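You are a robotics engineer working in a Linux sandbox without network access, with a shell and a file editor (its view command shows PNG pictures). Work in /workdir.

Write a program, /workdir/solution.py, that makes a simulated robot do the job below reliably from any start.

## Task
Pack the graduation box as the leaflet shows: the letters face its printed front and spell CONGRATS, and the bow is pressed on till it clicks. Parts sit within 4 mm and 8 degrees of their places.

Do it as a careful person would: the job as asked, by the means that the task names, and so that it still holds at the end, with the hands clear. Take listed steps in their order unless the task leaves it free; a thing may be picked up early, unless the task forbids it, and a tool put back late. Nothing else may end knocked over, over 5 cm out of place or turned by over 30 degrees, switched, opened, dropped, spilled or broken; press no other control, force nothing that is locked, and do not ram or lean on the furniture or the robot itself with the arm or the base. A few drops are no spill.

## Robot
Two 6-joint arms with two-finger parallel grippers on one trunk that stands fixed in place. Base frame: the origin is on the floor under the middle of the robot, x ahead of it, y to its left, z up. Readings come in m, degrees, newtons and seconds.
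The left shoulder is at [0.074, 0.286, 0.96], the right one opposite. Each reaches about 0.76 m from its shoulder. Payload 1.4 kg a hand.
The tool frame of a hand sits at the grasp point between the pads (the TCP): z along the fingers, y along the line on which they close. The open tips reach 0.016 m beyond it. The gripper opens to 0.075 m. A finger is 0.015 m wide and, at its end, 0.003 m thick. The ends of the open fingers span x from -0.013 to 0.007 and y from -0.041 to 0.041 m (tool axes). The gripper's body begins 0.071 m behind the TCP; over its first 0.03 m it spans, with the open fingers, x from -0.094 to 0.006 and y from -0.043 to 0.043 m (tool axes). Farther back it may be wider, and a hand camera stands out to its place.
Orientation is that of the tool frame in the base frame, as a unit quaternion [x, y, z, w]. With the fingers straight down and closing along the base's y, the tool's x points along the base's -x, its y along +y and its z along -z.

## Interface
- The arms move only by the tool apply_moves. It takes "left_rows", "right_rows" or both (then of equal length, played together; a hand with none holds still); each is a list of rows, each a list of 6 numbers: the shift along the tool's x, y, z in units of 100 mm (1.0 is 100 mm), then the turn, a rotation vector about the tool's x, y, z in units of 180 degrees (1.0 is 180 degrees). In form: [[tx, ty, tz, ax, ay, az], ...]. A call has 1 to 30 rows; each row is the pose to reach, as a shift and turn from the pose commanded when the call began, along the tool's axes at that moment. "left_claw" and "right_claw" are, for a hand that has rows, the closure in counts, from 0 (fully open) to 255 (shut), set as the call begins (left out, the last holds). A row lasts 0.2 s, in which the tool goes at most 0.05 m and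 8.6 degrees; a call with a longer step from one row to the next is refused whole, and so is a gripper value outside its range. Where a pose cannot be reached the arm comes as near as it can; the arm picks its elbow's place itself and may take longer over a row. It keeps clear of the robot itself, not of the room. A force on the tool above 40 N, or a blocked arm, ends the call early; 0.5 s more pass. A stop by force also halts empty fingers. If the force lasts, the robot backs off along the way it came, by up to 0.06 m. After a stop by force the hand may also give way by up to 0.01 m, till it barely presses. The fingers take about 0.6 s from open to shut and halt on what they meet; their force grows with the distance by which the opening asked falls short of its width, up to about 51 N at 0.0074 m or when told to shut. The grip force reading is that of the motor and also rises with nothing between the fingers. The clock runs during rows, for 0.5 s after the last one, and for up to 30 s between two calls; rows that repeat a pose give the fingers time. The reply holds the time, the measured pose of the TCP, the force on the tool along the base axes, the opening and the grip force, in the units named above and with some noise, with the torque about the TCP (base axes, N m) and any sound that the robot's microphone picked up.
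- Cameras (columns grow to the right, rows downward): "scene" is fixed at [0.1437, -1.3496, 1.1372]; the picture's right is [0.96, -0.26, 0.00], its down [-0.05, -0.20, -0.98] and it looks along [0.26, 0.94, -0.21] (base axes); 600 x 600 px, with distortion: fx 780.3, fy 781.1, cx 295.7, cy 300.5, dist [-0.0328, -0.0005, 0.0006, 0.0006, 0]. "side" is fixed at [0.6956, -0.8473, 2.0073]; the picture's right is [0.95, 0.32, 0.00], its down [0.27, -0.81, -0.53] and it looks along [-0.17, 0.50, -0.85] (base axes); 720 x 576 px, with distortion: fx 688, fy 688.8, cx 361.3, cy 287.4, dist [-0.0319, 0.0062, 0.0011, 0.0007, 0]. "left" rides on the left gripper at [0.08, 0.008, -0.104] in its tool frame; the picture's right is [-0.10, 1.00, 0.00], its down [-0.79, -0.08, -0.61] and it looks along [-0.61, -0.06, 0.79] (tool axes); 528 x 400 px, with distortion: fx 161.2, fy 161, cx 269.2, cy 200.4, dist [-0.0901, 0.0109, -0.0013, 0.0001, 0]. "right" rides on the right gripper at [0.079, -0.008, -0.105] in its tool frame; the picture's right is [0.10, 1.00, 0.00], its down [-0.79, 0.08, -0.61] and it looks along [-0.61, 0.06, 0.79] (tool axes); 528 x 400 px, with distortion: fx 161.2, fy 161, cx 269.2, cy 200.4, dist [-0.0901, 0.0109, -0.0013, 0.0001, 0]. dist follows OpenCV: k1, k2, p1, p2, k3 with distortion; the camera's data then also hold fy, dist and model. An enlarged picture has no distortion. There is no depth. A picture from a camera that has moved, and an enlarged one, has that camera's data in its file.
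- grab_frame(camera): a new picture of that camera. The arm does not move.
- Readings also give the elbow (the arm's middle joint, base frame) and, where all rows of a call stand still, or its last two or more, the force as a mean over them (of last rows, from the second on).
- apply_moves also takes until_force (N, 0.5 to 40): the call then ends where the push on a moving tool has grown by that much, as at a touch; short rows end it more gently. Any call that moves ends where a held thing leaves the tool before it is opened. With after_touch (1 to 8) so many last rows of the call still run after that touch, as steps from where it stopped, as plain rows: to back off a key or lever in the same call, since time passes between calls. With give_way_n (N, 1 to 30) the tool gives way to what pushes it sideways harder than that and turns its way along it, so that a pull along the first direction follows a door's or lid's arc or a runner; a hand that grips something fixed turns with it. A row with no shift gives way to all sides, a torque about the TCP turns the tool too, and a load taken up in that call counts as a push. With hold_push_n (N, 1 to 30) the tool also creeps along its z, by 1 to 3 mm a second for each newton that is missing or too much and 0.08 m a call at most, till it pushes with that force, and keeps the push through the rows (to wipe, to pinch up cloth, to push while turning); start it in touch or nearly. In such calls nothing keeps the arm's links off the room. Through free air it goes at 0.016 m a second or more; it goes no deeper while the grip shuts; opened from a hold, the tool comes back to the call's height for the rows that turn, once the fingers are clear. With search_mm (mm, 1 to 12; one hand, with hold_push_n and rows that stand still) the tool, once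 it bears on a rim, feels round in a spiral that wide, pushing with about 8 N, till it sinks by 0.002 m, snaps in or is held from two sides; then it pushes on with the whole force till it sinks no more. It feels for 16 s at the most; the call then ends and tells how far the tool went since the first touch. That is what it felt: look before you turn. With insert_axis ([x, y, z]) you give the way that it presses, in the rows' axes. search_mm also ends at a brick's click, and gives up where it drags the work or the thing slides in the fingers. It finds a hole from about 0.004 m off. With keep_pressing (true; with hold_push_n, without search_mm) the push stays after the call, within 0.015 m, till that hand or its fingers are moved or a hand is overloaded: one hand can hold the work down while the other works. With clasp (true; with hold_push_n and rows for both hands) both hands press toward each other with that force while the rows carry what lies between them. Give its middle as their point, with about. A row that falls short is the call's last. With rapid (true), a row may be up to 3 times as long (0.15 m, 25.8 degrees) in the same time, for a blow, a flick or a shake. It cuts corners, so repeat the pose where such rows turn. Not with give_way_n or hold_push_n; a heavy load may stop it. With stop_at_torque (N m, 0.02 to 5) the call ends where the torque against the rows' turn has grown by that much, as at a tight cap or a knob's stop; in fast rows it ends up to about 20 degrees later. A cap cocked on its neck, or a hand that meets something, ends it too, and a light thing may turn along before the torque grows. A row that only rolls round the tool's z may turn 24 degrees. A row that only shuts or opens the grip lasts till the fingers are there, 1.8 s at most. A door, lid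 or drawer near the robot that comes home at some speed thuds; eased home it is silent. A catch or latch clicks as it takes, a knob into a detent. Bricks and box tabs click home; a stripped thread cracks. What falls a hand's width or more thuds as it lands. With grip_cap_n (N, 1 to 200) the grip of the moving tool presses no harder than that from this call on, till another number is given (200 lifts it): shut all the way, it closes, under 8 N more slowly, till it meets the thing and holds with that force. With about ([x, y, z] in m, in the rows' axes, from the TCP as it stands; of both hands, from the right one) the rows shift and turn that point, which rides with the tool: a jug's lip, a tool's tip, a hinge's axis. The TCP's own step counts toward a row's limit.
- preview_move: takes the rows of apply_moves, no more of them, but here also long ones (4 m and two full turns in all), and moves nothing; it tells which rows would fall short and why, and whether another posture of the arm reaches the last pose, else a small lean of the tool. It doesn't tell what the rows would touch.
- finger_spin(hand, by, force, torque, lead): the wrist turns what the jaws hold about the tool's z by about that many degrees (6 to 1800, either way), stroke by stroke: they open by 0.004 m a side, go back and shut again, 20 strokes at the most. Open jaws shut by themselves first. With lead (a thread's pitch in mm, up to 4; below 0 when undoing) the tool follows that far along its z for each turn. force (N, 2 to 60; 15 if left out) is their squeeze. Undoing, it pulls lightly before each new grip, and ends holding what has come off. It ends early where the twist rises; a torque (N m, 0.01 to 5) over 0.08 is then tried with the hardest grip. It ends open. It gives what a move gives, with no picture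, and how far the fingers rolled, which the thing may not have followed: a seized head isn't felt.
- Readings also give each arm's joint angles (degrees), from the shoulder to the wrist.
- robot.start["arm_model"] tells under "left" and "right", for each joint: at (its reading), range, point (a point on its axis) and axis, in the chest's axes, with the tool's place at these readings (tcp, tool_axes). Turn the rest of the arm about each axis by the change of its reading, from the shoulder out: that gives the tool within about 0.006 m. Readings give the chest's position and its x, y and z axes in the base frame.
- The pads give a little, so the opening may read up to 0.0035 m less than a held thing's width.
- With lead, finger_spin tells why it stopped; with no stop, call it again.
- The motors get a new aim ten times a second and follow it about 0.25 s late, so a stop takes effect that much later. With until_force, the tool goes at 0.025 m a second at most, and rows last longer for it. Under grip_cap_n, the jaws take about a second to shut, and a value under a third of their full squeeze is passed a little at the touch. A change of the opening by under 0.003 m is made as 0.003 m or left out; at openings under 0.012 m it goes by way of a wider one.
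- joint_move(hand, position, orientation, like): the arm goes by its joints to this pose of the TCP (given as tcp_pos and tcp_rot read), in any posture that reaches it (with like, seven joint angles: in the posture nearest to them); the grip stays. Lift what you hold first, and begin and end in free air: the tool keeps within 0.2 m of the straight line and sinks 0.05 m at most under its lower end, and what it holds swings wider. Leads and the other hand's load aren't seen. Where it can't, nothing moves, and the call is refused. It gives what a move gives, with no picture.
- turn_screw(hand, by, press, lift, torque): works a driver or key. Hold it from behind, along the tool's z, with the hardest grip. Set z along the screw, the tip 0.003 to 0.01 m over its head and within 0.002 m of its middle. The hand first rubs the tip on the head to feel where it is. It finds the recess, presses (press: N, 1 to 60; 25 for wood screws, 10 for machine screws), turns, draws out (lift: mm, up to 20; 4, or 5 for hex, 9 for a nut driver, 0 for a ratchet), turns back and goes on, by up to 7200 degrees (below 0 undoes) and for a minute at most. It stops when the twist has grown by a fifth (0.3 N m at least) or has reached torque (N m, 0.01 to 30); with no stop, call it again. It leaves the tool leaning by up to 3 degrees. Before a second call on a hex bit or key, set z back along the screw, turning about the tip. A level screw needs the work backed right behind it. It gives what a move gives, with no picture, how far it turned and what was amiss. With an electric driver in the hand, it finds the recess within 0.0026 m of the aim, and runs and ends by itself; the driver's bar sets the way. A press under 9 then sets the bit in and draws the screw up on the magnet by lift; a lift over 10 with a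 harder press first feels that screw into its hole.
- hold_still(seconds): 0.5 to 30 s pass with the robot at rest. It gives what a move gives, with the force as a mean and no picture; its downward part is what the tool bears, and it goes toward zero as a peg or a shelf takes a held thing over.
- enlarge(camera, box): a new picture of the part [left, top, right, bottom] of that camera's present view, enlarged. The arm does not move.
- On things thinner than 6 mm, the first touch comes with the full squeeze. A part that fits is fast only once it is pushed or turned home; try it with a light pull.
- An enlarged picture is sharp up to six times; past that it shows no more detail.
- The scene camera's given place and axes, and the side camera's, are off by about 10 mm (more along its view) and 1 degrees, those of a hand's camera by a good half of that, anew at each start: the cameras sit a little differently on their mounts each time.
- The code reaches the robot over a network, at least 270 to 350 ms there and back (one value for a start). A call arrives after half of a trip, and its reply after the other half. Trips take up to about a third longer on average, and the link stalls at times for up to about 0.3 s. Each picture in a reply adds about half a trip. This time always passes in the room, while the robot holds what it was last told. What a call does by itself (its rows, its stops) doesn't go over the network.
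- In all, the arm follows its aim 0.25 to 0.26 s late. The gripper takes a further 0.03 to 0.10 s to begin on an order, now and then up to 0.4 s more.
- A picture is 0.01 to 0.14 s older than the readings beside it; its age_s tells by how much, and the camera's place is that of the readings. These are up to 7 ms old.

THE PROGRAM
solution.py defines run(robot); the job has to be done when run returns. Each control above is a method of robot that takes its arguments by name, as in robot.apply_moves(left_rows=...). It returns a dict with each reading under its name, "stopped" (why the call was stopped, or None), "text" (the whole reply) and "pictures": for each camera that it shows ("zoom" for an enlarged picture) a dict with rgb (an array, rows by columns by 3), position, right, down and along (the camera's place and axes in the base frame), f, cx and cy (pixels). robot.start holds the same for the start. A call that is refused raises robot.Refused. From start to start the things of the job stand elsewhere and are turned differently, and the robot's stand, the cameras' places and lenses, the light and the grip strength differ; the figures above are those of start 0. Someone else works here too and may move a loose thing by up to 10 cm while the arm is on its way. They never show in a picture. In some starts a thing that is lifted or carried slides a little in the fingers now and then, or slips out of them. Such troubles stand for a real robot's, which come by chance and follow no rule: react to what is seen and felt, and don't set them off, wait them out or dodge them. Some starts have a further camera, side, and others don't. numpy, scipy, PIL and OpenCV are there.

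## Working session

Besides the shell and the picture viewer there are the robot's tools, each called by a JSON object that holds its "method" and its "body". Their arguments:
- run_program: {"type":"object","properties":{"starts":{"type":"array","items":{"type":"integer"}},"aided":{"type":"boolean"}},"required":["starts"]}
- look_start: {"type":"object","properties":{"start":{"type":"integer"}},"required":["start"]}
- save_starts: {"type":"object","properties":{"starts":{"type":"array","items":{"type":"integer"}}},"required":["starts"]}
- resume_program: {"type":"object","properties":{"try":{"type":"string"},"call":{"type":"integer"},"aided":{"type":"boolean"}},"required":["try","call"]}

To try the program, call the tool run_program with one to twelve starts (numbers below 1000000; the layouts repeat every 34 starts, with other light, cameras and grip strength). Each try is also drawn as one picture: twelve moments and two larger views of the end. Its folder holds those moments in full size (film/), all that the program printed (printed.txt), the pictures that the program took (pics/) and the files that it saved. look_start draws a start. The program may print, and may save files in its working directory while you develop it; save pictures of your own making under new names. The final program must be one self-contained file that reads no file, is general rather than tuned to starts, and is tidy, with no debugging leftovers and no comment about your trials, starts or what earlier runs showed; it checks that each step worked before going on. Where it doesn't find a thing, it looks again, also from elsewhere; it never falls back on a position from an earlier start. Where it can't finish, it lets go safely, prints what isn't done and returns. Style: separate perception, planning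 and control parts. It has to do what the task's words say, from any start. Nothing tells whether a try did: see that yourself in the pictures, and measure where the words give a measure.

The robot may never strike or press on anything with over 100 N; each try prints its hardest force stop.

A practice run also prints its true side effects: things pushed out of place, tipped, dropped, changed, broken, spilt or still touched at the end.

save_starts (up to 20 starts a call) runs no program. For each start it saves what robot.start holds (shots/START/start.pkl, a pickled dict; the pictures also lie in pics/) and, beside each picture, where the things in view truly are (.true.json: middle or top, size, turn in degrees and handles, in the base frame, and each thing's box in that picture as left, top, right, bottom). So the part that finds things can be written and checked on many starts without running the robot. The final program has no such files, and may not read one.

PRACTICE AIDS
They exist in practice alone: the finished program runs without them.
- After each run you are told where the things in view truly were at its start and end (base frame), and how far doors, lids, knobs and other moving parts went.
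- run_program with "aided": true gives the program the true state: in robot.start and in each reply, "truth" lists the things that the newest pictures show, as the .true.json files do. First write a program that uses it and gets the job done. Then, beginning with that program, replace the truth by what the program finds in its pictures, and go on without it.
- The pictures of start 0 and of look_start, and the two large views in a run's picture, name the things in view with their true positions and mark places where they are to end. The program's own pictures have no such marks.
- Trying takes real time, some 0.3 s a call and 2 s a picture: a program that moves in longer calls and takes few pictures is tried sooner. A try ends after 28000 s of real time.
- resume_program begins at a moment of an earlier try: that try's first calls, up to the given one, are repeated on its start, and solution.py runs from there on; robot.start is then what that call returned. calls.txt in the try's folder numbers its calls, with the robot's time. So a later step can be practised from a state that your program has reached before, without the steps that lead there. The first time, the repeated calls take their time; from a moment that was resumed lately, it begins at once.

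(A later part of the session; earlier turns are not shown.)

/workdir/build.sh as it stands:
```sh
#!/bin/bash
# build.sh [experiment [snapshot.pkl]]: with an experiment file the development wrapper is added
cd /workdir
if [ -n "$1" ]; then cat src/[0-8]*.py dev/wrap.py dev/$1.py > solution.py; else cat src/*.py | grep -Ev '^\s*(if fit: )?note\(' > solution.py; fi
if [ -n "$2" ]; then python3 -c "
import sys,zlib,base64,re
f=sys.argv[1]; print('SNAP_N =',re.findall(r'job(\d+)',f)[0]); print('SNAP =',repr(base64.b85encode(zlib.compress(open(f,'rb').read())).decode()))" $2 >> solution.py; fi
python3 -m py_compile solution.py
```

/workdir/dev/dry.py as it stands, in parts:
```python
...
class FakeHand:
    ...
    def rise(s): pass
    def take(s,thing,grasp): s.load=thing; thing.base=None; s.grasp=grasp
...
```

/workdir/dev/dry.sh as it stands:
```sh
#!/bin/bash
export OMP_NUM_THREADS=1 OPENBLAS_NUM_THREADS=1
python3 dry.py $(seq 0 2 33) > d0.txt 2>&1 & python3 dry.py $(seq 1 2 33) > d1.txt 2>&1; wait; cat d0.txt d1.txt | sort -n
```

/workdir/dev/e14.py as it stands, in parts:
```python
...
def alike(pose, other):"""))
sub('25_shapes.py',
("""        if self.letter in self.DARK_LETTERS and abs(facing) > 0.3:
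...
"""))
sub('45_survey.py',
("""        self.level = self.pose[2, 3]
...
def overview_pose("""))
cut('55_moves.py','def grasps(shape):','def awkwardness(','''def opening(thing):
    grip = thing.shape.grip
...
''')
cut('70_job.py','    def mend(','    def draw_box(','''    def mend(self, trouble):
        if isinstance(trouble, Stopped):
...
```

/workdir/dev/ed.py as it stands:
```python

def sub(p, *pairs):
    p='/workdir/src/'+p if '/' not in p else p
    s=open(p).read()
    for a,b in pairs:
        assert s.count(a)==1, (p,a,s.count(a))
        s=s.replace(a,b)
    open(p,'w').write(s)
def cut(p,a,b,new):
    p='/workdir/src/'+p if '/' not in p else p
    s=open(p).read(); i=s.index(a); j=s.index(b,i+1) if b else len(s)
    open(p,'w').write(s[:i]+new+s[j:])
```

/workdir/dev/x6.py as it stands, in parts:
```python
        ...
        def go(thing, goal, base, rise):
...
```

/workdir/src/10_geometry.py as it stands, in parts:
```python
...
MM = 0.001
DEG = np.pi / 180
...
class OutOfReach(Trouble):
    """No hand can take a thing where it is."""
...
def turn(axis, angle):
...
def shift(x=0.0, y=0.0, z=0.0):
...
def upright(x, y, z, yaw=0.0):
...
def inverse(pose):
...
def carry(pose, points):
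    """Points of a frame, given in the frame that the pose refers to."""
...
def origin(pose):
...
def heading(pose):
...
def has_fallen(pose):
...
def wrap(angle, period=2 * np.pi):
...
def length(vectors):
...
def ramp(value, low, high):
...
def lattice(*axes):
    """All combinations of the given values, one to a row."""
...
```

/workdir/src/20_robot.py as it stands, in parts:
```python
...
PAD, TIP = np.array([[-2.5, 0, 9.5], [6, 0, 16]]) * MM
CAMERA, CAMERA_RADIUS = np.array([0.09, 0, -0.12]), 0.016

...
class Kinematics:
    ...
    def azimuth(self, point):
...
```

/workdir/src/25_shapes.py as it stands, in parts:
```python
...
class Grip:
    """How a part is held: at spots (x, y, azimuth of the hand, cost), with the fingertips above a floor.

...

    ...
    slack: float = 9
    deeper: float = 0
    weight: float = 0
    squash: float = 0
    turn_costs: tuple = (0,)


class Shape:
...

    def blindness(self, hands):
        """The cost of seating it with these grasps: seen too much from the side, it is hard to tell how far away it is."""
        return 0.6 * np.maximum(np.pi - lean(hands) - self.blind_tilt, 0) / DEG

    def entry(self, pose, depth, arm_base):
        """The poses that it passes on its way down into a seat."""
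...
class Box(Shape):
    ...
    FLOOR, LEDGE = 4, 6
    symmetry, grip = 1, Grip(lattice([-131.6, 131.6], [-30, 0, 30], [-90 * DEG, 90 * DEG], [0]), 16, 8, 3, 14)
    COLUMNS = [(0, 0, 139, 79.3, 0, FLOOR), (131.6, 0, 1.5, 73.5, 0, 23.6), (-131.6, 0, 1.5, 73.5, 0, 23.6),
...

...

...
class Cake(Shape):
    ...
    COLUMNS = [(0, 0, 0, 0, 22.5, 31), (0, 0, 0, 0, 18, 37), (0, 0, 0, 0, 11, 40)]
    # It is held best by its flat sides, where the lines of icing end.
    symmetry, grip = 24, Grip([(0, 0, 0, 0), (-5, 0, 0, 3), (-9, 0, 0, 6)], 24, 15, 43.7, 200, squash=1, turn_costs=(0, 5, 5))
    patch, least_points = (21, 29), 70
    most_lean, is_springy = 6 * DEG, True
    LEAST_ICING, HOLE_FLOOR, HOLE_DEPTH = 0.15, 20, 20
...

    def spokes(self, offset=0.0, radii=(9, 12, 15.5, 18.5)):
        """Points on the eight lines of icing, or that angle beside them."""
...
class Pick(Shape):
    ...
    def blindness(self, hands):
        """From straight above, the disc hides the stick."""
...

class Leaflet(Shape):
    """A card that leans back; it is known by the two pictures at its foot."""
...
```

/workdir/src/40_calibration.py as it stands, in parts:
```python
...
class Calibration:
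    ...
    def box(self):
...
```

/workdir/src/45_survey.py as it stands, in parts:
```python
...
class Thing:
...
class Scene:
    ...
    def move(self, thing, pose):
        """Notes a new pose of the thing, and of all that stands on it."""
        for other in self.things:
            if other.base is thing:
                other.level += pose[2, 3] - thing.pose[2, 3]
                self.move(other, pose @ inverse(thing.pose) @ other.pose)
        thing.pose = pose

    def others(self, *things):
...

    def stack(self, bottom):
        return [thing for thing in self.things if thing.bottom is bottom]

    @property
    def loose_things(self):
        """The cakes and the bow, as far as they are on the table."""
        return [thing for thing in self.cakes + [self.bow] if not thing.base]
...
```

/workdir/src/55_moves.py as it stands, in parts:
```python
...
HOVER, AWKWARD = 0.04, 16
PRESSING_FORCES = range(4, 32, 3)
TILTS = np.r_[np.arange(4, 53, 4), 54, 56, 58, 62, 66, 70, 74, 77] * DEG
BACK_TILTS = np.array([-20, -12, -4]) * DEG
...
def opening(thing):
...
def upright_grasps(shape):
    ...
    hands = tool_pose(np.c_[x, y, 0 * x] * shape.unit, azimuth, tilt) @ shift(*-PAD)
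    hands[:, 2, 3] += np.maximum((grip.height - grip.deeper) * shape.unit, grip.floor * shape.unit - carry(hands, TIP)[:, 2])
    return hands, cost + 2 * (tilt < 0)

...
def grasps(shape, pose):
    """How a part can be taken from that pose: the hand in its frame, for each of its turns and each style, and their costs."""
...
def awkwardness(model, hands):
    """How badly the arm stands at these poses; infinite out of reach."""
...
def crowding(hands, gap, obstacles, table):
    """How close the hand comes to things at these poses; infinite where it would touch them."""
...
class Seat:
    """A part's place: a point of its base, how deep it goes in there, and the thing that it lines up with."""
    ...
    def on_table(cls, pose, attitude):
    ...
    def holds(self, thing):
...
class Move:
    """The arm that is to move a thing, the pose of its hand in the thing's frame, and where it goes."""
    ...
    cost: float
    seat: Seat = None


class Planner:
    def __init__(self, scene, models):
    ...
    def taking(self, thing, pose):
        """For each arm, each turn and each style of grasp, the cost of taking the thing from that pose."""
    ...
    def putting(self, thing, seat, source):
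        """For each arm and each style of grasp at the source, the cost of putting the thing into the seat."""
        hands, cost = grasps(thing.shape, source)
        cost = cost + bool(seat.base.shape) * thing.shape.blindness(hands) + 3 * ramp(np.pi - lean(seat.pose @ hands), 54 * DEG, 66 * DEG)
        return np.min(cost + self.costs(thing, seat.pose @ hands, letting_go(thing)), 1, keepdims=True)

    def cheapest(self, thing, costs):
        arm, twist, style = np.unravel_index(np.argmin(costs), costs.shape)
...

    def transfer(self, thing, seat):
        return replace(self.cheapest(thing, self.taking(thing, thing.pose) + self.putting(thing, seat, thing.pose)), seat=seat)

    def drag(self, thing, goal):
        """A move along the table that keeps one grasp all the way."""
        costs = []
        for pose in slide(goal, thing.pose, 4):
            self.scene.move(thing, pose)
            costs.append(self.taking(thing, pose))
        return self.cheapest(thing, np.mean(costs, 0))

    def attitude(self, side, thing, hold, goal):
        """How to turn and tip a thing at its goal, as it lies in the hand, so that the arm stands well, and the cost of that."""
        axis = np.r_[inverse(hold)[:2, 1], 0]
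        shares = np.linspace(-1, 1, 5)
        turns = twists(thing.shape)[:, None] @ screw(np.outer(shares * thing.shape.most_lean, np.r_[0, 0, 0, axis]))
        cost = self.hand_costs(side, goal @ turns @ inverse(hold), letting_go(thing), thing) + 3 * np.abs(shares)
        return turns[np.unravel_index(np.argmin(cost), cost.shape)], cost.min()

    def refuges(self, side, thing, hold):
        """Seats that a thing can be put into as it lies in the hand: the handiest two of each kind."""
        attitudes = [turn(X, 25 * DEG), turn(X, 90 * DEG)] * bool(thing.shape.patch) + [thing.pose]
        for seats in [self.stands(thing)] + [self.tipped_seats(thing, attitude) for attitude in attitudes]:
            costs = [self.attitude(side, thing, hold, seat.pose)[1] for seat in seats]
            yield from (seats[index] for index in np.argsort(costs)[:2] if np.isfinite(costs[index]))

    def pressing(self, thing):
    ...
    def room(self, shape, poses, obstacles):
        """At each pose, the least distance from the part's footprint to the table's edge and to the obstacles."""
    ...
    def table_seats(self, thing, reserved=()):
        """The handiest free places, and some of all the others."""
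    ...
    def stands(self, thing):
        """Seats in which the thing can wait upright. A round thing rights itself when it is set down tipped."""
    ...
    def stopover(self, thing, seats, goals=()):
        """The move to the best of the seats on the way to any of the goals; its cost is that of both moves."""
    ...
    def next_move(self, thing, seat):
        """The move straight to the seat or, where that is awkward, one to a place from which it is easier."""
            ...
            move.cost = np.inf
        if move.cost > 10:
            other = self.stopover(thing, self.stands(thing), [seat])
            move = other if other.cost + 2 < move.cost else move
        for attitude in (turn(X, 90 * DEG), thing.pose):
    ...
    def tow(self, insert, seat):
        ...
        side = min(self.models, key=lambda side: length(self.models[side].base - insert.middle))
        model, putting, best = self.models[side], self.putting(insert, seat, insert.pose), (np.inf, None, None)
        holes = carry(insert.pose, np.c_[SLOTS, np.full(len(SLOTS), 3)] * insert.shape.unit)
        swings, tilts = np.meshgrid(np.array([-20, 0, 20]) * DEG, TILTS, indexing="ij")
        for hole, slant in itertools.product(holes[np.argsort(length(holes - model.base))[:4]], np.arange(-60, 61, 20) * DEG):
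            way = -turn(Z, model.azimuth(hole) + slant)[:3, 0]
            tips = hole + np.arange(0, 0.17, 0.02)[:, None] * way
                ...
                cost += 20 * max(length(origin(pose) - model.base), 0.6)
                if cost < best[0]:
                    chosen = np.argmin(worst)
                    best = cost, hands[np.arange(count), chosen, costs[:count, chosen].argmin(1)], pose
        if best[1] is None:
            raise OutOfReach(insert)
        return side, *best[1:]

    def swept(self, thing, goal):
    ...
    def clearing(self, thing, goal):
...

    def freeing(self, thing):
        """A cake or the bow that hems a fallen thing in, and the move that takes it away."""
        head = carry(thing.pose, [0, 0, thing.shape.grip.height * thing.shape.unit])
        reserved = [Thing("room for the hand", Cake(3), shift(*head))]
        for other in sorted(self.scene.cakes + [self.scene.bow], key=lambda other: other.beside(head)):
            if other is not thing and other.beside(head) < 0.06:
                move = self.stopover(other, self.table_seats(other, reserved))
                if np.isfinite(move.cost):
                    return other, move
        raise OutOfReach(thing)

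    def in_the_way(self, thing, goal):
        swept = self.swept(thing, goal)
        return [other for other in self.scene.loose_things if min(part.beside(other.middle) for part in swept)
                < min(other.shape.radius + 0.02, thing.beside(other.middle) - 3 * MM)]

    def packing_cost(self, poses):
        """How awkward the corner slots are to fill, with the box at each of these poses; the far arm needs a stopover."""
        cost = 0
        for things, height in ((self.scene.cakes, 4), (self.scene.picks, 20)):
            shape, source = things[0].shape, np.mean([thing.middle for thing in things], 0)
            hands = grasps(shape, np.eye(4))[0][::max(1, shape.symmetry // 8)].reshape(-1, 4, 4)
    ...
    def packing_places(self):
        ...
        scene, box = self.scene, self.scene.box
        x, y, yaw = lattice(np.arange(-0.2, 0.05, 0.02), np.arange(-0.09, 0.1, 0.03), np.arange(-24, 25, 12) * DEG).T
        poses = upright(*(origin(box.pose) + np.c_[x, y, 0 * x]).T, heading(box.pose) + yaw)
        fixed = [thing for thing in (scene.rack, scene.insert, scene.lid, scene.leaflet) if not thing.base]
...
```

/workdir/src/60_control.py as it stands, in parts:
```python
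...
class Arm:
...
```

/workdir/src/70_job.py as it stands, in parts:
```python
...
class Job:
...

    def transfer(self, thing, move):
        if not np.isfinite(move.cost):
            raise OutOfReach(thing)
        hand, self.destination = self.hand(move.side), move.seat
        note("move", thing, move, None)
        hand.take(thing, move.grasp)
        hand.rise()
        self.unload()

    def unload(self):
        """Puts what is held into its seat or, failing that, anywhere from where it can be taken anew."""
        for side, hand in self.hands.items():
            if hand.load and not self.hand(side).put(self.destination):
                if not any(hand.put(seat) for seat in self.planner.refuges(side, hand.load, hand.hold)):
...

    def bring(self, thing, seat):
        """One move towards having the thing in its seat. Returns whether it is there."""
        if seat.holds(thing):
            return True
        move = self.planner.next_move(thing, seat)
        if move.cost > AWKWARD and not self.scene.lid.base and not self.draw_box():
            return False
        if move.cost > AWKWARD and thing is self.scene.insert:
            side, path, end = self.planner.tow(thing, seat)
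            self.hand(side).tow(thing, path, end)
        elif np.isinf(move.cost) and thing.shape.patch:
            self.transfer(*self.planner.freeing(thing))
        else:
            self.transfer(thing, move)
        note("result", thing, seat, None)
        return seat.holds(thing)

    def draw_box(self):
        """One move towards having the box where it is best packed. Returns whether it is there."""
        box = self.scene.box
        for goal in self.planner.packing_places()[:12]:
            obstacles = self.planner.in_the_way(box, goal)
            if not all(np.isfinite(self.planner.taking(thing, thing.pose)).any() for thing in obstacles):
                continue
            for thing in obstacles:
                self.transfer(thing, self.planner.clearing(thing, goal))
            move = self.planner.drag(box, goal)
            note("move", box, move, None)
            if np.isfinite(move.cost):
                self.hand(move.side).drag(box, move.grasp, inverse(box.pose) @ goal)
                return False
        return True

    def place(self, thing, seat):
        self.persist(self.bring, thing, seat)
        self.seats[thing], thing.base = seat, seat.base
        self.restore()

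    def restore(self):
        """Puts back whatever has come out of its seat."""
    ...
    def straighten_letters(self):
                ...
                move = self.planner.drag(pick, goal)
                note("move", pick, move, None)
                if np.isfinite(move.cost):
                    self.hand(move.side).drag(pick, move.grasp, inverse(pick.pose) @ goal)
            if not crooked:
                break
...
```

```bash
cd /workdir/dev; python3 - <<'E'
from ed import *
sub('20_robot.py',('np.array([0.09, 0, -0.12]), 0.016','np.array([0.0865, 0, -0.122]), 0.016'))
sub('25_shapes.py',('''    deeper: float = 0
''','''    deeper: float = 0
    higher: float = 0
'''),
('''    # It is held best by its flat sides, where the lines of icing end.
    symmetry, grip = 24, Grip([(0, 0, 0, 0), (-5, 0, 0, 3), (-9, 0, 0, 6)], 24, 15, 43.7, 200, squash=1, turn_costs=(0, 5, 5))
    patch, least_points = (21, 29), 70
''','''    # It is held best by its flat sides, where the lines of icing end.
    grip = Grip([(-short, 0, 0, 0.6 * short) for short in (0, 5, 9, 13, 17)], 24, 15, 43.7, 200, higher=7, squash=1, turn_costs=(0, 5, 5))
    symmetry, patch, least_points, blind_tilt = 24, (21, 29), 70, 45 * DEG
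'''),
('''    def spokes(self, offset=0.0''','''    def blindness(self, hands):
        """Held by its near edge, it can be drawn along but not carried."""
        return super().blindness(hands) + np.where(length(carry(hands, PAD)[..., :2]) > 10 * MM, np.inf, 0)

    def spokes(self, offset=0.0'''),
('''[-90 * DEG, 90 * DEG], [0]), 16, 8, 3, 14)''','''[-90 * DEG, 90 * DEG], [0]), 16, 8, 3, 20)'''),
('''class Leaflet(Shape):''','''class HandRoom(Shape):
    """The room that a slanting hand takes up, from its fingertips back along -x."""

    COLUMNS = [(-70, 0, 70, 0, 60, 200)]


class Leaflet(Shape):'''))
sub('55_moves.py',('54, 56, 58, 62,','54, 56, 58, 60, 62,'),
('''    hands[:, 2, 3] += np.maximum((grip.height - grip.deeper) * shape.unit, grip.floor * shape.unit - carry(hands, TIP)[:, 2])
''','''    limits = (grip.height + np.array([-grip.deeper, grip.higher])) * shape.unit
    heights = np.clip(CAMERA_RADIUS + 3 * MM - carry(hands, CAMERA)[:, 2], *limits)
    hands[:, 2, 3] += np.maximum(heights, grip.floor * shape.unit - carry(hands, TIP)[:, 2])
'''),
('''    seat: Seat = None

''','''    seat: Seat = None
    is_drag: bool = False

'''))
cut('55_moves.py','    def drag(self','    def attitude(','''    def drag(self, thing, goal):
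        """A move along the table that keeps one grasp all the way, best at the end that has farthest to go."""
        costs, hands = [], grasps(thing.shape, thing.pose)[0]
        for pose in slide(goal, thing.pose, 4):
            self.scene.move(thing, pose)
            costs.append(self.taking(thing, pose))
        travel = length(carry(goal @ hands, PAD) - carry(thing.pose @ hands, PAD))
        move = self.cheapest(thing, np.mean(costs, 0) + 8 * ramp(travel / travel.max(), 0.7, 0))
        return replace(move, seat=Seat.on_table(goal, np.eye(4)), is_drag=True)

    def fetching(self, thing, seat):
        """The drag that brings a small thing nearer to an arm; its cost includes the move on to the seat."""
        model = min(self.models.values(), key=lambda model: length(model.base - thing.middle))
        ways = turn(Z, model.azimuth(thing.middle) + np.array([-30, 0, 30]) * DEG)[:, :3, 0]
        putting, best = self.putting(thing, seat, thing.pose), Move(None, None, np.inf)
        for goal in shift(*-np.r_[0.035 * ways, 0.07 * ways].T) @ thing.pose:
            if self.room(thing.shape, slide(thing.pose, goal, 5), self.scene.others(thing)).min() > 4 * MM:
                move = self.drag(thing, goal)
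                move.cost = 0.3 * move.cost + np.min(self.taking(thing, goal) + putting)
                best = move if move.cost < best.cost else best
        return best

''')
sub('55_moves.py',('''        if move.cost > 10:
            other = self.stopover(thing, self.stands(thing), [seat])
''','''        if move.cost > 7 and thing in self.scene.loose_things and not fallen:
            other = self.fetching(thing, seat)
            move = other if other.cost + 1 < move.cost else move
        if move.cost > 10:
            other = self.stopover(thing, self.stands(thing), [seat])
'''),
('np.arange(-60, 61, 20) * DEG):\n            way','np.arange(-100, 101, 20) * DEG):\n            way'),
('''                if cost < best[0]:
                    chosen''','''                if cost < best[0] and count > 3:
                    chosen'''),
)
cut('55_moves.py','    def freeing(self','    def in_the_way(','''    def freeing(self, thing):
        """The loose thing that most hinders the hand in taking this one, and the move that takes it away."""
        scene, (hands, styles) = self.scene, grasps(thing.shape, thing.pose)
        loose = [other for other in scene.loose_things + [scene.lid] if other is not thing and not other.base]
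        costs = styles + np.min([awkwardness(model, thing.pose @ hands) for model in self.models.values()], 0)
        hands, costs = thing.pose @ hands[np.isfinite(costs)], costs[np.isfinite(costs)]
        costs += crowding(hands, opening(thing), scene.others(thing, *loose), scene.table)
        if loose and np.isfinite(costs).any():
            hindrance = np.minimum([crowding(hands, opening(thing), [other], 0) for other in loose], 3)
            costs += hindrance.sum(0)
            best = np.argmin(costs)
            if costs[best] + 3 < self.taking(thing, thing.pose).min() and hindrance[:, best].max() > 1:
                other, (x, y, _) = loose[np.argmax(hindrance[:, best])], origin(hands[best]) - carry(hands[best], CAMERA)
                reserved = [Thing("room for the hand", HandRoom(), upright(*origin(hands[best]), np.arctan2(y, x)))]
                return other, self.stopover(other, self.table_seats(other, reserved))
        return None, Move(None, None, np.inf)

''')
sub('55_moves.py',('''np.arange(-24, 25, 12) * DEG).T
        poses = upright(*(origin(box.pose)''','''np.arange(-108, 109, 12) * DEG).T
        poses = upright(*(origin(box.pose)'''))
E
sed -n '/def packing_places/,/^def slide/p' ../src/55_moves.py
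```

```text
    def packing_places(self):
        """Places for the box that are better than its own, the best first: handy for both arms, with little to clear away."""
        scene, box = self.scene, self.scene.box
        x, y, yaw = lattice(np.arange(-0.2, 0.05, 0.02), np.arange(-0.09, 0.1, 0.03), np.arange(-108, 109, 12) * DEG).T
        poses = upright(*(origin(box.pose) + np.c_[x, y, 0 * x]).T, heading(box.pose) + yaw)
        fixed = [thing for thing in (scene.rack, scene.insert, scene.lid, scene.leaflet) if not thing.base]
        room = np.array([self.room(box.shape, pose, fixed) for pose in slide(box.pose, poses, 5)])
        poses = np.r_[[box.pose], poses[(room[1:].min(0) > np.minimum(room[0], 0.02)) & (room[-1] > 0.02)]]
        cost = self.packing_cost(poses) + self.blocking_cost(poses) + 4 * (np.arange(len(poses)) > 0)
        cost += [len(self.in_the_way(box, pose)) for pose in poses]
        return poses[np.argsort(cost)[:np.sum(cost < cost[0])]]


def slide(first, last, count):
```

```bash
cd /workdir; diff -r src_bak_075 src | grep -c '^[<>]'; grep -n "def fetching\|def freeing\|is_drag\|HandRoom\|-108" src/*.py
```

```text
119
src/25_shapes.py:450:class HandRoom(Shape):
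src/55_moves.py:109:    is_drag: bool = False
src/55_moves.py:157:        return replace(move, seat=Seat.on_table(goal, np.eye(4)), is_drag=True)
src/55_moves.py:159:    def fetching(self, thing, seat):
src/55_moves.py:303:    def freeing(self, thing):
src/55_moves.py:316:                reserved = [Thing("room for the hand", HandRoom(), upright(*origin(hands[best]), np.arctan2(y, x)))]
src/55_moves.py:355:        x, y, yaw = lattice(np.arange(-0.2, 0.05, 0.02), np.arange(-0.09, 0.1, 0.03), np.arange(-108, 109, 12) * DEG).T
```

```bash
cd /workdir/dev; python3 - <<'E'
from ed import *
cut('55_moves.py','    def packing_places(self','def slide(','''    def packing_places(self):
        """First stages on the way to places for the box that are handier for both arms than its own, the best first."""
        scene, box = self.scene, self.scene.box
        x, y, yaw = lattice(np.arange(-0.2, 0.05, 0.02), np.arange(-0.09, 0.1, 0.03), np.arange(-108, 109, 12) * DEG).T
        poses = upright(*(origin(box.pose) + np.c_[x, y, 0 * x]).T, heading(box.pose) + yaw)
        fixed = [thing for thing in (scene.rack, scene.insert, scene.lid, scene.leaflet) if not thing.base]
        room = np.array([self.room(box.shape, pose, fixed) for pose in slide(box.pose, poses, 5)])
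        poses = np.r_[[box.pose], poses[(room[1:].min(0) > np.minimum(room[0], 0.02)) & (room[-1] > 0.02)]]
        stages = 1 + np.abs(wrap(heading(poses) - heading(box.pose))) // (37 * DEG)
        cost = self.packing_cost(poses) + (3 + stages) * (np.arange(len(poses)) > 0)
        hopeful = np.flatnonzero(cost < cost[0] + self.blocking_cost(poses[:1]) + 1)
        cost = cost[hopeful] + self.blocking_cost(poses[hopeful]) + [len(self.in_the_way(box, pose)) for pose in poses[hopeful]]
        return [slide(box.pose, poses[index], int(stages[index]) + 1)[1] for index in hopeful[np.argsort(cost)[:np.sum(cost < cost[0])]]]


''')
sub('55_moves.py',('''the far arm needs a stopover."""
        cost = 0
''','''the far arm needs a stopover."""
        # If the box faces away, the row that is filled first stands between the camera and the other row.
        cost = 2 - 2 * poses[:, 0, 1]
'''))
cut('70_job.py','    def transfer(self','    def unload(','''    def transfer(self, thing, move):
        if not np.isfinite(move.cost):
            raise OutOfReach(thing)
        hand, self.destination = self.hand(move.side), move.seat
        note("move", thing, move, None)
        if move.is_drag:
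            hand.drag(thing, move.grasp, inverse(thing.pose) @ move.seat.pose)
        else:
            hand.take(thing, move.grasp)
            hand.rise()
            self.unload()

''')
cut('70_job.py','    def bring(self','    def place(','''    def bring(self, thing, seat):
        """One move towards having the thing in its seat. Returns whether it is there."""
        if seat.holds(thing):
            return True
        move = self.planner.next_move(thing, seat)
        if move.cost < AWKWARD or not self.ease(thing):
            self.transfer(thing, move)
        note("result", thing, seat, None)
        return seat.holds(thing)

    def ease(self, thing):
        """One move that makes it easier to bring the thing. Returns whether there was one."""
        if not self.scene.lid.base and not self.draw_box():
            return True
        other, move = self.planner.freeing(thing)
        if np.isfinite(move.cost):
            self.transfer(other, move)
            return True
        side, path, end = self.planner.tow(thing, self.insert_seat) if thing is self.scene.insert else (None, None, None)
        if side:
            self.hand(side).tow(thing, path, end)
        return bool(side)

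    def draw_box(self):
        """One move towards having the box where it is best packed. Returns whether it is there."""
        box = self.scene.box
        for goal in self.planner.packing_places()[:12]:
            obstacles = self.planner.in_the_way(box, goal)
            if not all(np.isfinite(self.planner.taking(thing, thing.pose)).any() for thing in obstacles):
                continue
            for thing in obstacles:
                self.transfer(thing, self.planner.clearing(thing, goal))
            move = self.planner.drag(box, goal)
            if np.isfinite(move.cost):
                self.transfer(box, move)
                return False
        return True

''')
sub('70_job.py',('''                note("move", pick, move, None)
                if np.isfinite(move.cost):
                    self.hand(move.side).drag(pick, move.grasp, inverse(pick.pose) @ goal)
''','''                if np.isfinite(move.cost):
                    self.transfer(pick, move)
'''),('self.ease(thing):','self.ease(thing, seat):'),('def ease(self, thing):','def ease(self, thing, seat):'),('self.insert_seat','seat'))
sub('55_moves.py',('''        if best[1] is None:
            raise OutOfReach(insert)
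        return side, *best[1:]
''','''        return best[1:]
'''),('(np.inf, None, None)\n        holes','(np.inf, None, None, None)\n        holes'),('best = cost, hands[np.arange','best = cost, side, hands[np.arange'))
E
./dry.sh
```

```text
Still running in the background as job /tmp/bash_jobs.1000/f72c6c323bdc (pid 21879).
```

```bash
cat /tmp/bash_jobs.1000/f72c6c323bdc/std* | cut -c1-330
```

```text
0 < TROUBLE the red velvet cake is out of reach 45s
<string>:1733: RuntimeWarning: invalid value encountered in multiply
<string>:1733: RuntimeWarning: invalid value encountered in multiply
1 < TROUBLE the lemon cake is out of reach 38s
2 > TROUBLE the lemon cake is out of reach 53s
3 < TROUBLE the red velvet cake is out of reach 42s
4 < ins'36/2 c' l'36/2 r' l'40/4 r'40/3 l40/4 c40/4 lid32/13 bow' 56s
5 < TROUBLE the red velvet cake is out of reach 27s
6 < TROUBLE the lemon cake is out of reach 50s
7 > TROUBLE the chocolate cake is out of reach 28s
8 < TROUBLE the chocolate cake is out of reach 34s
9 < TROUBLE the chocolate cake is out of reach 37s
10 < TROUBLE the chocolate cake is out of reach 37s
11 < TROUBLE the lemon cake is out of reach 57s
12 < ins' l' r' l' l'40/5 bow' 68s
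13 < ins' r' l' l'40/3 bow' 65s
14 < TROUBLE the chocolate cake is out of reach 21s
15 < TROUBLE the chocolate cake is out of reach 36s
16 < TROUBLE the chocolate cake is out of reach 15s
17 < TROUBLE the lemon cake is out of reach 38s
18 > TROUBLE the chocolate cake is out of reach 40s
19 < TROUBLE the lemon cake is out of reach 17s
20 < ins' l' r' l' c'48/10 bow' 59s
21 < ins'36/5 l' r36/3 l' l' c' bow' 22s
22 < TROUBLE the red velvet cake is out of reach 15s
23 < TROUBLE the lemon cake is out of reach 38s
24 < TROUBLE the red velvet cake is out of reach 22s
25 > TROUBLE the red velvet cake is out of reach 36s
26 < TROUBLE the lemon cake is out of reach 20s
27 < TROUBLE the red velvet cake is out of reach 33s
28 < TROUBLE the lemon cake is out of reach 37s
29 < bow'>t23/15 box'(0.42,-0.05,25) ins'36/4 l36/2 l'44/6 bow' 44s
30 < bow>t23/15 box40/3(0.63,0.04,73) TROUBLE the lemon cake is out of reach 62s
31 < ins'40/10 l' r' l44/5 l40/6 box'(0.47,-0.13,17) lid16/11>t14/22 lid' bow' 68s
32 > TROUBLE the lemon cake is out of reach 25s
33 < TROUBLE the chocolate cake is out of reach 30s
```

```bash
cd /workdir/dev; python3 - <<'E'
from ed import *
sub('25_shapes.py',('''    def blindness(self, hands):
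        """Held by its near edge, it can be drawn along but not carried."""
        return super().blindness(hands) + np.where(length(carry(hands, PAD)[..., :2]) > 10 * MM, np.inf, 0)

''',''))
sub('55_moves.py',('''        hands, cost = grasps(thing.shape, source)
        cost = cost + bool(''','''        hands, cost = grasps(thing.shape, source)
        if not has_fallen(source):
            # Held by its edge, a thing can be drawn along but not carried.
            cost = np.where(length(carry(hands[0], PAD)[:, :2]) < 10 * MM, cost, np.inf)
        cost = cost + bool('''),
('''heading(box.pose) + yaw)
        fixed =''','''heading(box.pose) + yaw)
        poses = poses[(np.abs(yaw) < 25 * DEG) | (np.abs(poses[:, 0, 1]) > 0.9)]
        fixed ='''))
E
./dry.sh | cut -c1-330
```

```text
0 < r>t18/16 l>t32/27 bow>t35/16 box'(0.40,-0.05,5) ins'44/10 l40/3 l44/6 32s
1 < l>t14/15 bow>t35/21 box(0.42,-0.01,23) ins' r40/4 lid52/8>t19/27 30s
2 > l>t10/13 box36/1(0.47,-0.00,-172) TOW9 ins' l36/2 lid54/9>t22/14 bow' 33s
3 < r>t21/16 bow'>t15/20 box'(0.42,-0.05,4) ins'48/8>t12/22 ins' l36/2 l44/5 c54/4(0.62,0.05,102) c40/4 lid48/8>t20/20 bow' 29s
4 < ins'36/2 c' l'36/2 r' l'40/4 r'40/3 l40/4 c40/4 lid32/13 bow' 20s
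5 < r>t6/12 bow>t29/13 box'(0.51,0.03,-3) ins'54/12>t15/10 ins'36/3 l36/3 c56/5(0.67,0.24,99) c40/4 C' O36/10 R' lid54/10>t17/13 25s
6 < l>t7/12 l'>t13/15 bow'>t27/21 box(0.45,-0.06,3) ins' l' l'36/3 lid40/7>t11/19 bow' 37s
7 > c>t26/16 l>t2/14 l'>t30/20 bow'>t32/14 box36/2(0.50,-0.03,-152) ins' c40/4 l' l'40/3 r36/2 lid24/10 bow' 28s
8 < c>t13/15 l'>t37/22 bow'>t30/22 box'(0.43,-0.08,5) ins'36/4 l' l' bow' 24s
9 < c>t14/18 bow>t26/22 box(0.47,0.10,1) ins'58/14>t12/15 ins'36/3 r60/9(0.69,0.14,107) r44/5 C' O' N' R' lid52/7>t16/19 26s
10 < c>t14/16 bow'>t26/26 box(0.46,-0.03,13) ins'44/12 l36/3 lid44/7>t16/20 bow' 30s
11 < l>t15/24 l>t29/21 bow>t27/15 box(0.44,-0.04,34) ins'48/7>t16/27 ins' l36/2 43s
12 < ins' l' r' l' l'40/5 bow' 22s
13 < ins' r' l' l'40/3 bow' 22s
14 < c>t15/16 r>t20/13 bow'>t18/17 box(0.44,-0.02,9) ins'54/9>t18/17 ins' l36/2 lid62/15>t25/19 bow' 31s
15 < c>t30/16 l>t5/9 bow'>t38/11 box(0.49,-0.05,14) TOW8 ins'36/7 l'40/3 r36/3 l44/4 l56/6(0.65,0.13,104) l44/5 c40/4 bow' 33s
16 < c'>t32/15 l>t35/15 bow'>t25/18 box'(0.42,-0.00,8) ins'36/3 c' bow' 20s
17 < l>t13/11 bow>t25/23 box'(0.49,-0.00,11) ins'36/3 l36/3 l58/7(0.69,0.11,72) l44/6 lid44/7>t16/18 26s
18 > c'>t34/19 bow'>t26/26 box'(0.40,-0.08,-139) ins' c' l' l36/4 bow' 30s
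19 < l>t21/16 bow>t40/22 box(0.49,0.05,1) ins'36/4 C' O' R' lid48/6>t18/17 22s
20 < ins' l' r' l' c>t17/16 c' bow' 28s
21 < ins'36/5 l' r36/3 l' l' c' bow' 16s
22 < r>t16/12 l'44/4>t28/16 bow36/5>t48/11 box'36/2(0.59,0.02,-13) box(0.57,0.02,-1) ins'54/12>t14/15 ins'36/4 c36/3 l'44/4 r40/5 l44/7 r40/4 l40/3 c36/4 C28/12 C' O44/16 N36/9 R' box36/3(0.57,0.11,-1) lid62/23>t21/11 bow36/2 26s
23 < l>t18/19 bow>t31/14 box'(0.50,-0.04,2) ins' l36/3 r36/3 l44/5 l60/17(0.70,0.14,102) l48/5(0.64,0.12,102) l40/4 c36/3 lid54/14>t17/15 39s
24 < r>t22/14 l>t24/14 bow>t44/14 box(0.51,0.07,2) TOW8 ins'36/4 c58/9(0.62,0.64,104) c44/6 C' O' R' lid48/7>t15/14 31s
25 > r>t31/17 l>t28/19 bow>t25/11 box40/2(0.45,-0.02,-164) ins'36/4 lid36/5>t12/22 41s
26 < l>t20/22 l>t15/21 box'(0.43,-0.05,20) ins' l36/2 r44/5 lid44/7>t15/23 bow' 33s
27 < r'>t14/18 box40/3(0.64,-0.01,-60) r'>t3/18 box36/5(0.59,0.01,-30) l>t14/17 bow>t34/13 box36/1(0.53,0.01,-6) ins'54/13>t16/15 ins'36/5 l36/3 r'36/3 l40/5 l36/3 c36/3 C' O' R' lid60/19>t18/13 63s
28 < l>t30/13 bow'>t27/17 box'(0.50,-0.04,-3) TOW9 ins' l' r36/3 l44/4 lid58/18>t19/17 bow' 35s
29 < bow'>t23/15 box'(0.42,-0.05,25) ins'36/4 l36/2 l'44/6 bow' 27s
30 < bow>t23/15 box40/3(0.63,0.04,73) l>t5/12 box'36/4(0.57,0.03,37) r>t31/15 box'(0.51,0.03,1) TOW9 ins'40/12 l40/3 l54/4(0.60,0.53,82) l36/3 l56/8(0.69,0.20,70) l44/5 C' O' R' lid54/13>t19/15 79s
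31 < ins'40/10 l' r' l44/5 l40/6 box'(0.47,-0.13,17) lid16/11>t14/22 lid' bow' 28s
32 > l>t12/12 l'>t8/18 bow'>t22/21 box'(0.49,-0.03,-175) ins'54/12>t22/15 ins' l' l40/3 r36/2 lid40/8>t12/18 bow' 25s
33 < c>t6/11 bow>t20/20 box(0.51,0.03,0) ins'56/13>t14/16 ins'36/3 l36/3 bow>t15/16 r56/5(0.69,0.22,99) r44/4 C' lid54/10>t18/13 32s
```

```bash
cd /workdir/dev; python3 - <<'E'
from ed import *
sub('55_moves.py',('''        loose = [other for other in scene.loose_things + [scene.lid] if other is not thing and not other.base]
''','''        loose = [other for other in scene.cakes + [scene.bow, scene.lid] if other is not thing and not scene.stack_on(other)]
'''),('''            hindrance = np.minimum([crowding(hands, opening(thing), [other], 0) for other in loose], 3)
''','''            hindrance = np.array([np.minimum(crowding(hands, opening(thing), [other], 0), 12 if other.base else 3) for other in loose])
'''))
sub('45_survey.py',('''    def stack(self, bottom):
        return [thing for thing in self.things if thing.bottom is bottom]
''','''    def stack(self, bottom):
        return [thing for thing in self.things if thing.bottom is bottom]

    def stack_on(self, base):
        return [thing for thing in self.things if thing.base is base]
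'''),('''        for other in self.things:
            if other.base is thing:
                other.level += pose[2, 3] - thing.pose[2, 3]
                self.move(other, pose @ inverse(thing.pose) @ other.pose)
''','''        for other in self.stack_on(thing):
            other.level += pose[2, 3] - thing.pose[2, 3]
            self.move(other, pose @ inverse(thing.pose) @ other.pose)
'''))
E
python3 dry.py 33 | cut -c1-200; cd ..; ./build.sh x7; cat dev/chk.py
```

```text
33 < c>t6/11 bow>t20/20 box(0.51,0.03,0) ins'56/13>t14/16 ins'36/3 l36/3 bow>t15/16 r56/5(0.69,0.22,99) r44/4 C' lid54/10>t18/13 27s
# chk.py run : end state of all its starts from the truth, and a digest
from off import *
import re
def judge(T):
    P=lambda t: upright(*t['centre'],t['yaw']*DEG)
    B=[t for t in T if 'box' in t['name']][0]; s=max(B['size'])/.280; z0=B['foot_top_z'][0]; I=inverse(upright(*B['centre'][:2],z0,B['yaw']*DEG)); out=[]; bad=[]
    cols='red orange yellow green teal blue'.split(); w={}
    for t in T:
        p=carry(I,t['centre'])/MM; n=t['name']; y=abs(wrap((t['yaw']-B['yaw'])*DEG,np.pi))/DEG
        if 'insert' in n: k,g='ins',[0,0,21*s]
        elif 'cake' in n:
            i=np.argmin(length(np.array(SLOTS)*s-p[:2])); k,g,y='cake',np.r_[SLOTS[i],23.8]*s,0
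            if not n.startswith(FLAVOURS[i]): bad.append('flavour')
        elif 'pick' in n: k,g='pick',np.r_[SLOTS[cols.index(n.split()[0])],50.7]*s
        else: continue
        e=length(p-g); w.setdefault(k,[]).append((e,y,t.get('tilt',0)))
        if e>4 or y>8 or t.get('tilt',0)>5: bad.append('%s %.1f/%d/%d'%(n[:6],e,y,t.get('tilt',0)))
    return 's %.3f '%s+' '.join('%s %.1f/%d'%(k,*np.max(v,0)[:2]) for k,v in w.items())+(' BAD '+','.join(bad[:3]) if bad else '')
if __name__=='__main__':
  for n in sys.argv[1:]:
    for d in sorted(glob.glob('/workdir/runs/%03d_*'%int(n)),key=lambda d:int(d.split('start')[1])):
        if not os.path.exists(d+"/log.pkl"): continue
        L=undump(d+'/log.pkl')['log']; T={}
        full=[e[3]['truth'] for e in L if len(e[3].get('truth',[]))>=16]
        o=open(d+'/out.txt').read() if os.path.exists(d+'/out.txt') else ''
        print(d.split('_')[-1],'calls',len(L),'moves',o.count('\n=='),'fails',re.findall(r'\[(\d+)\] result.*False',o),'snap' in o,judge(full[-1]) if full else '')
```

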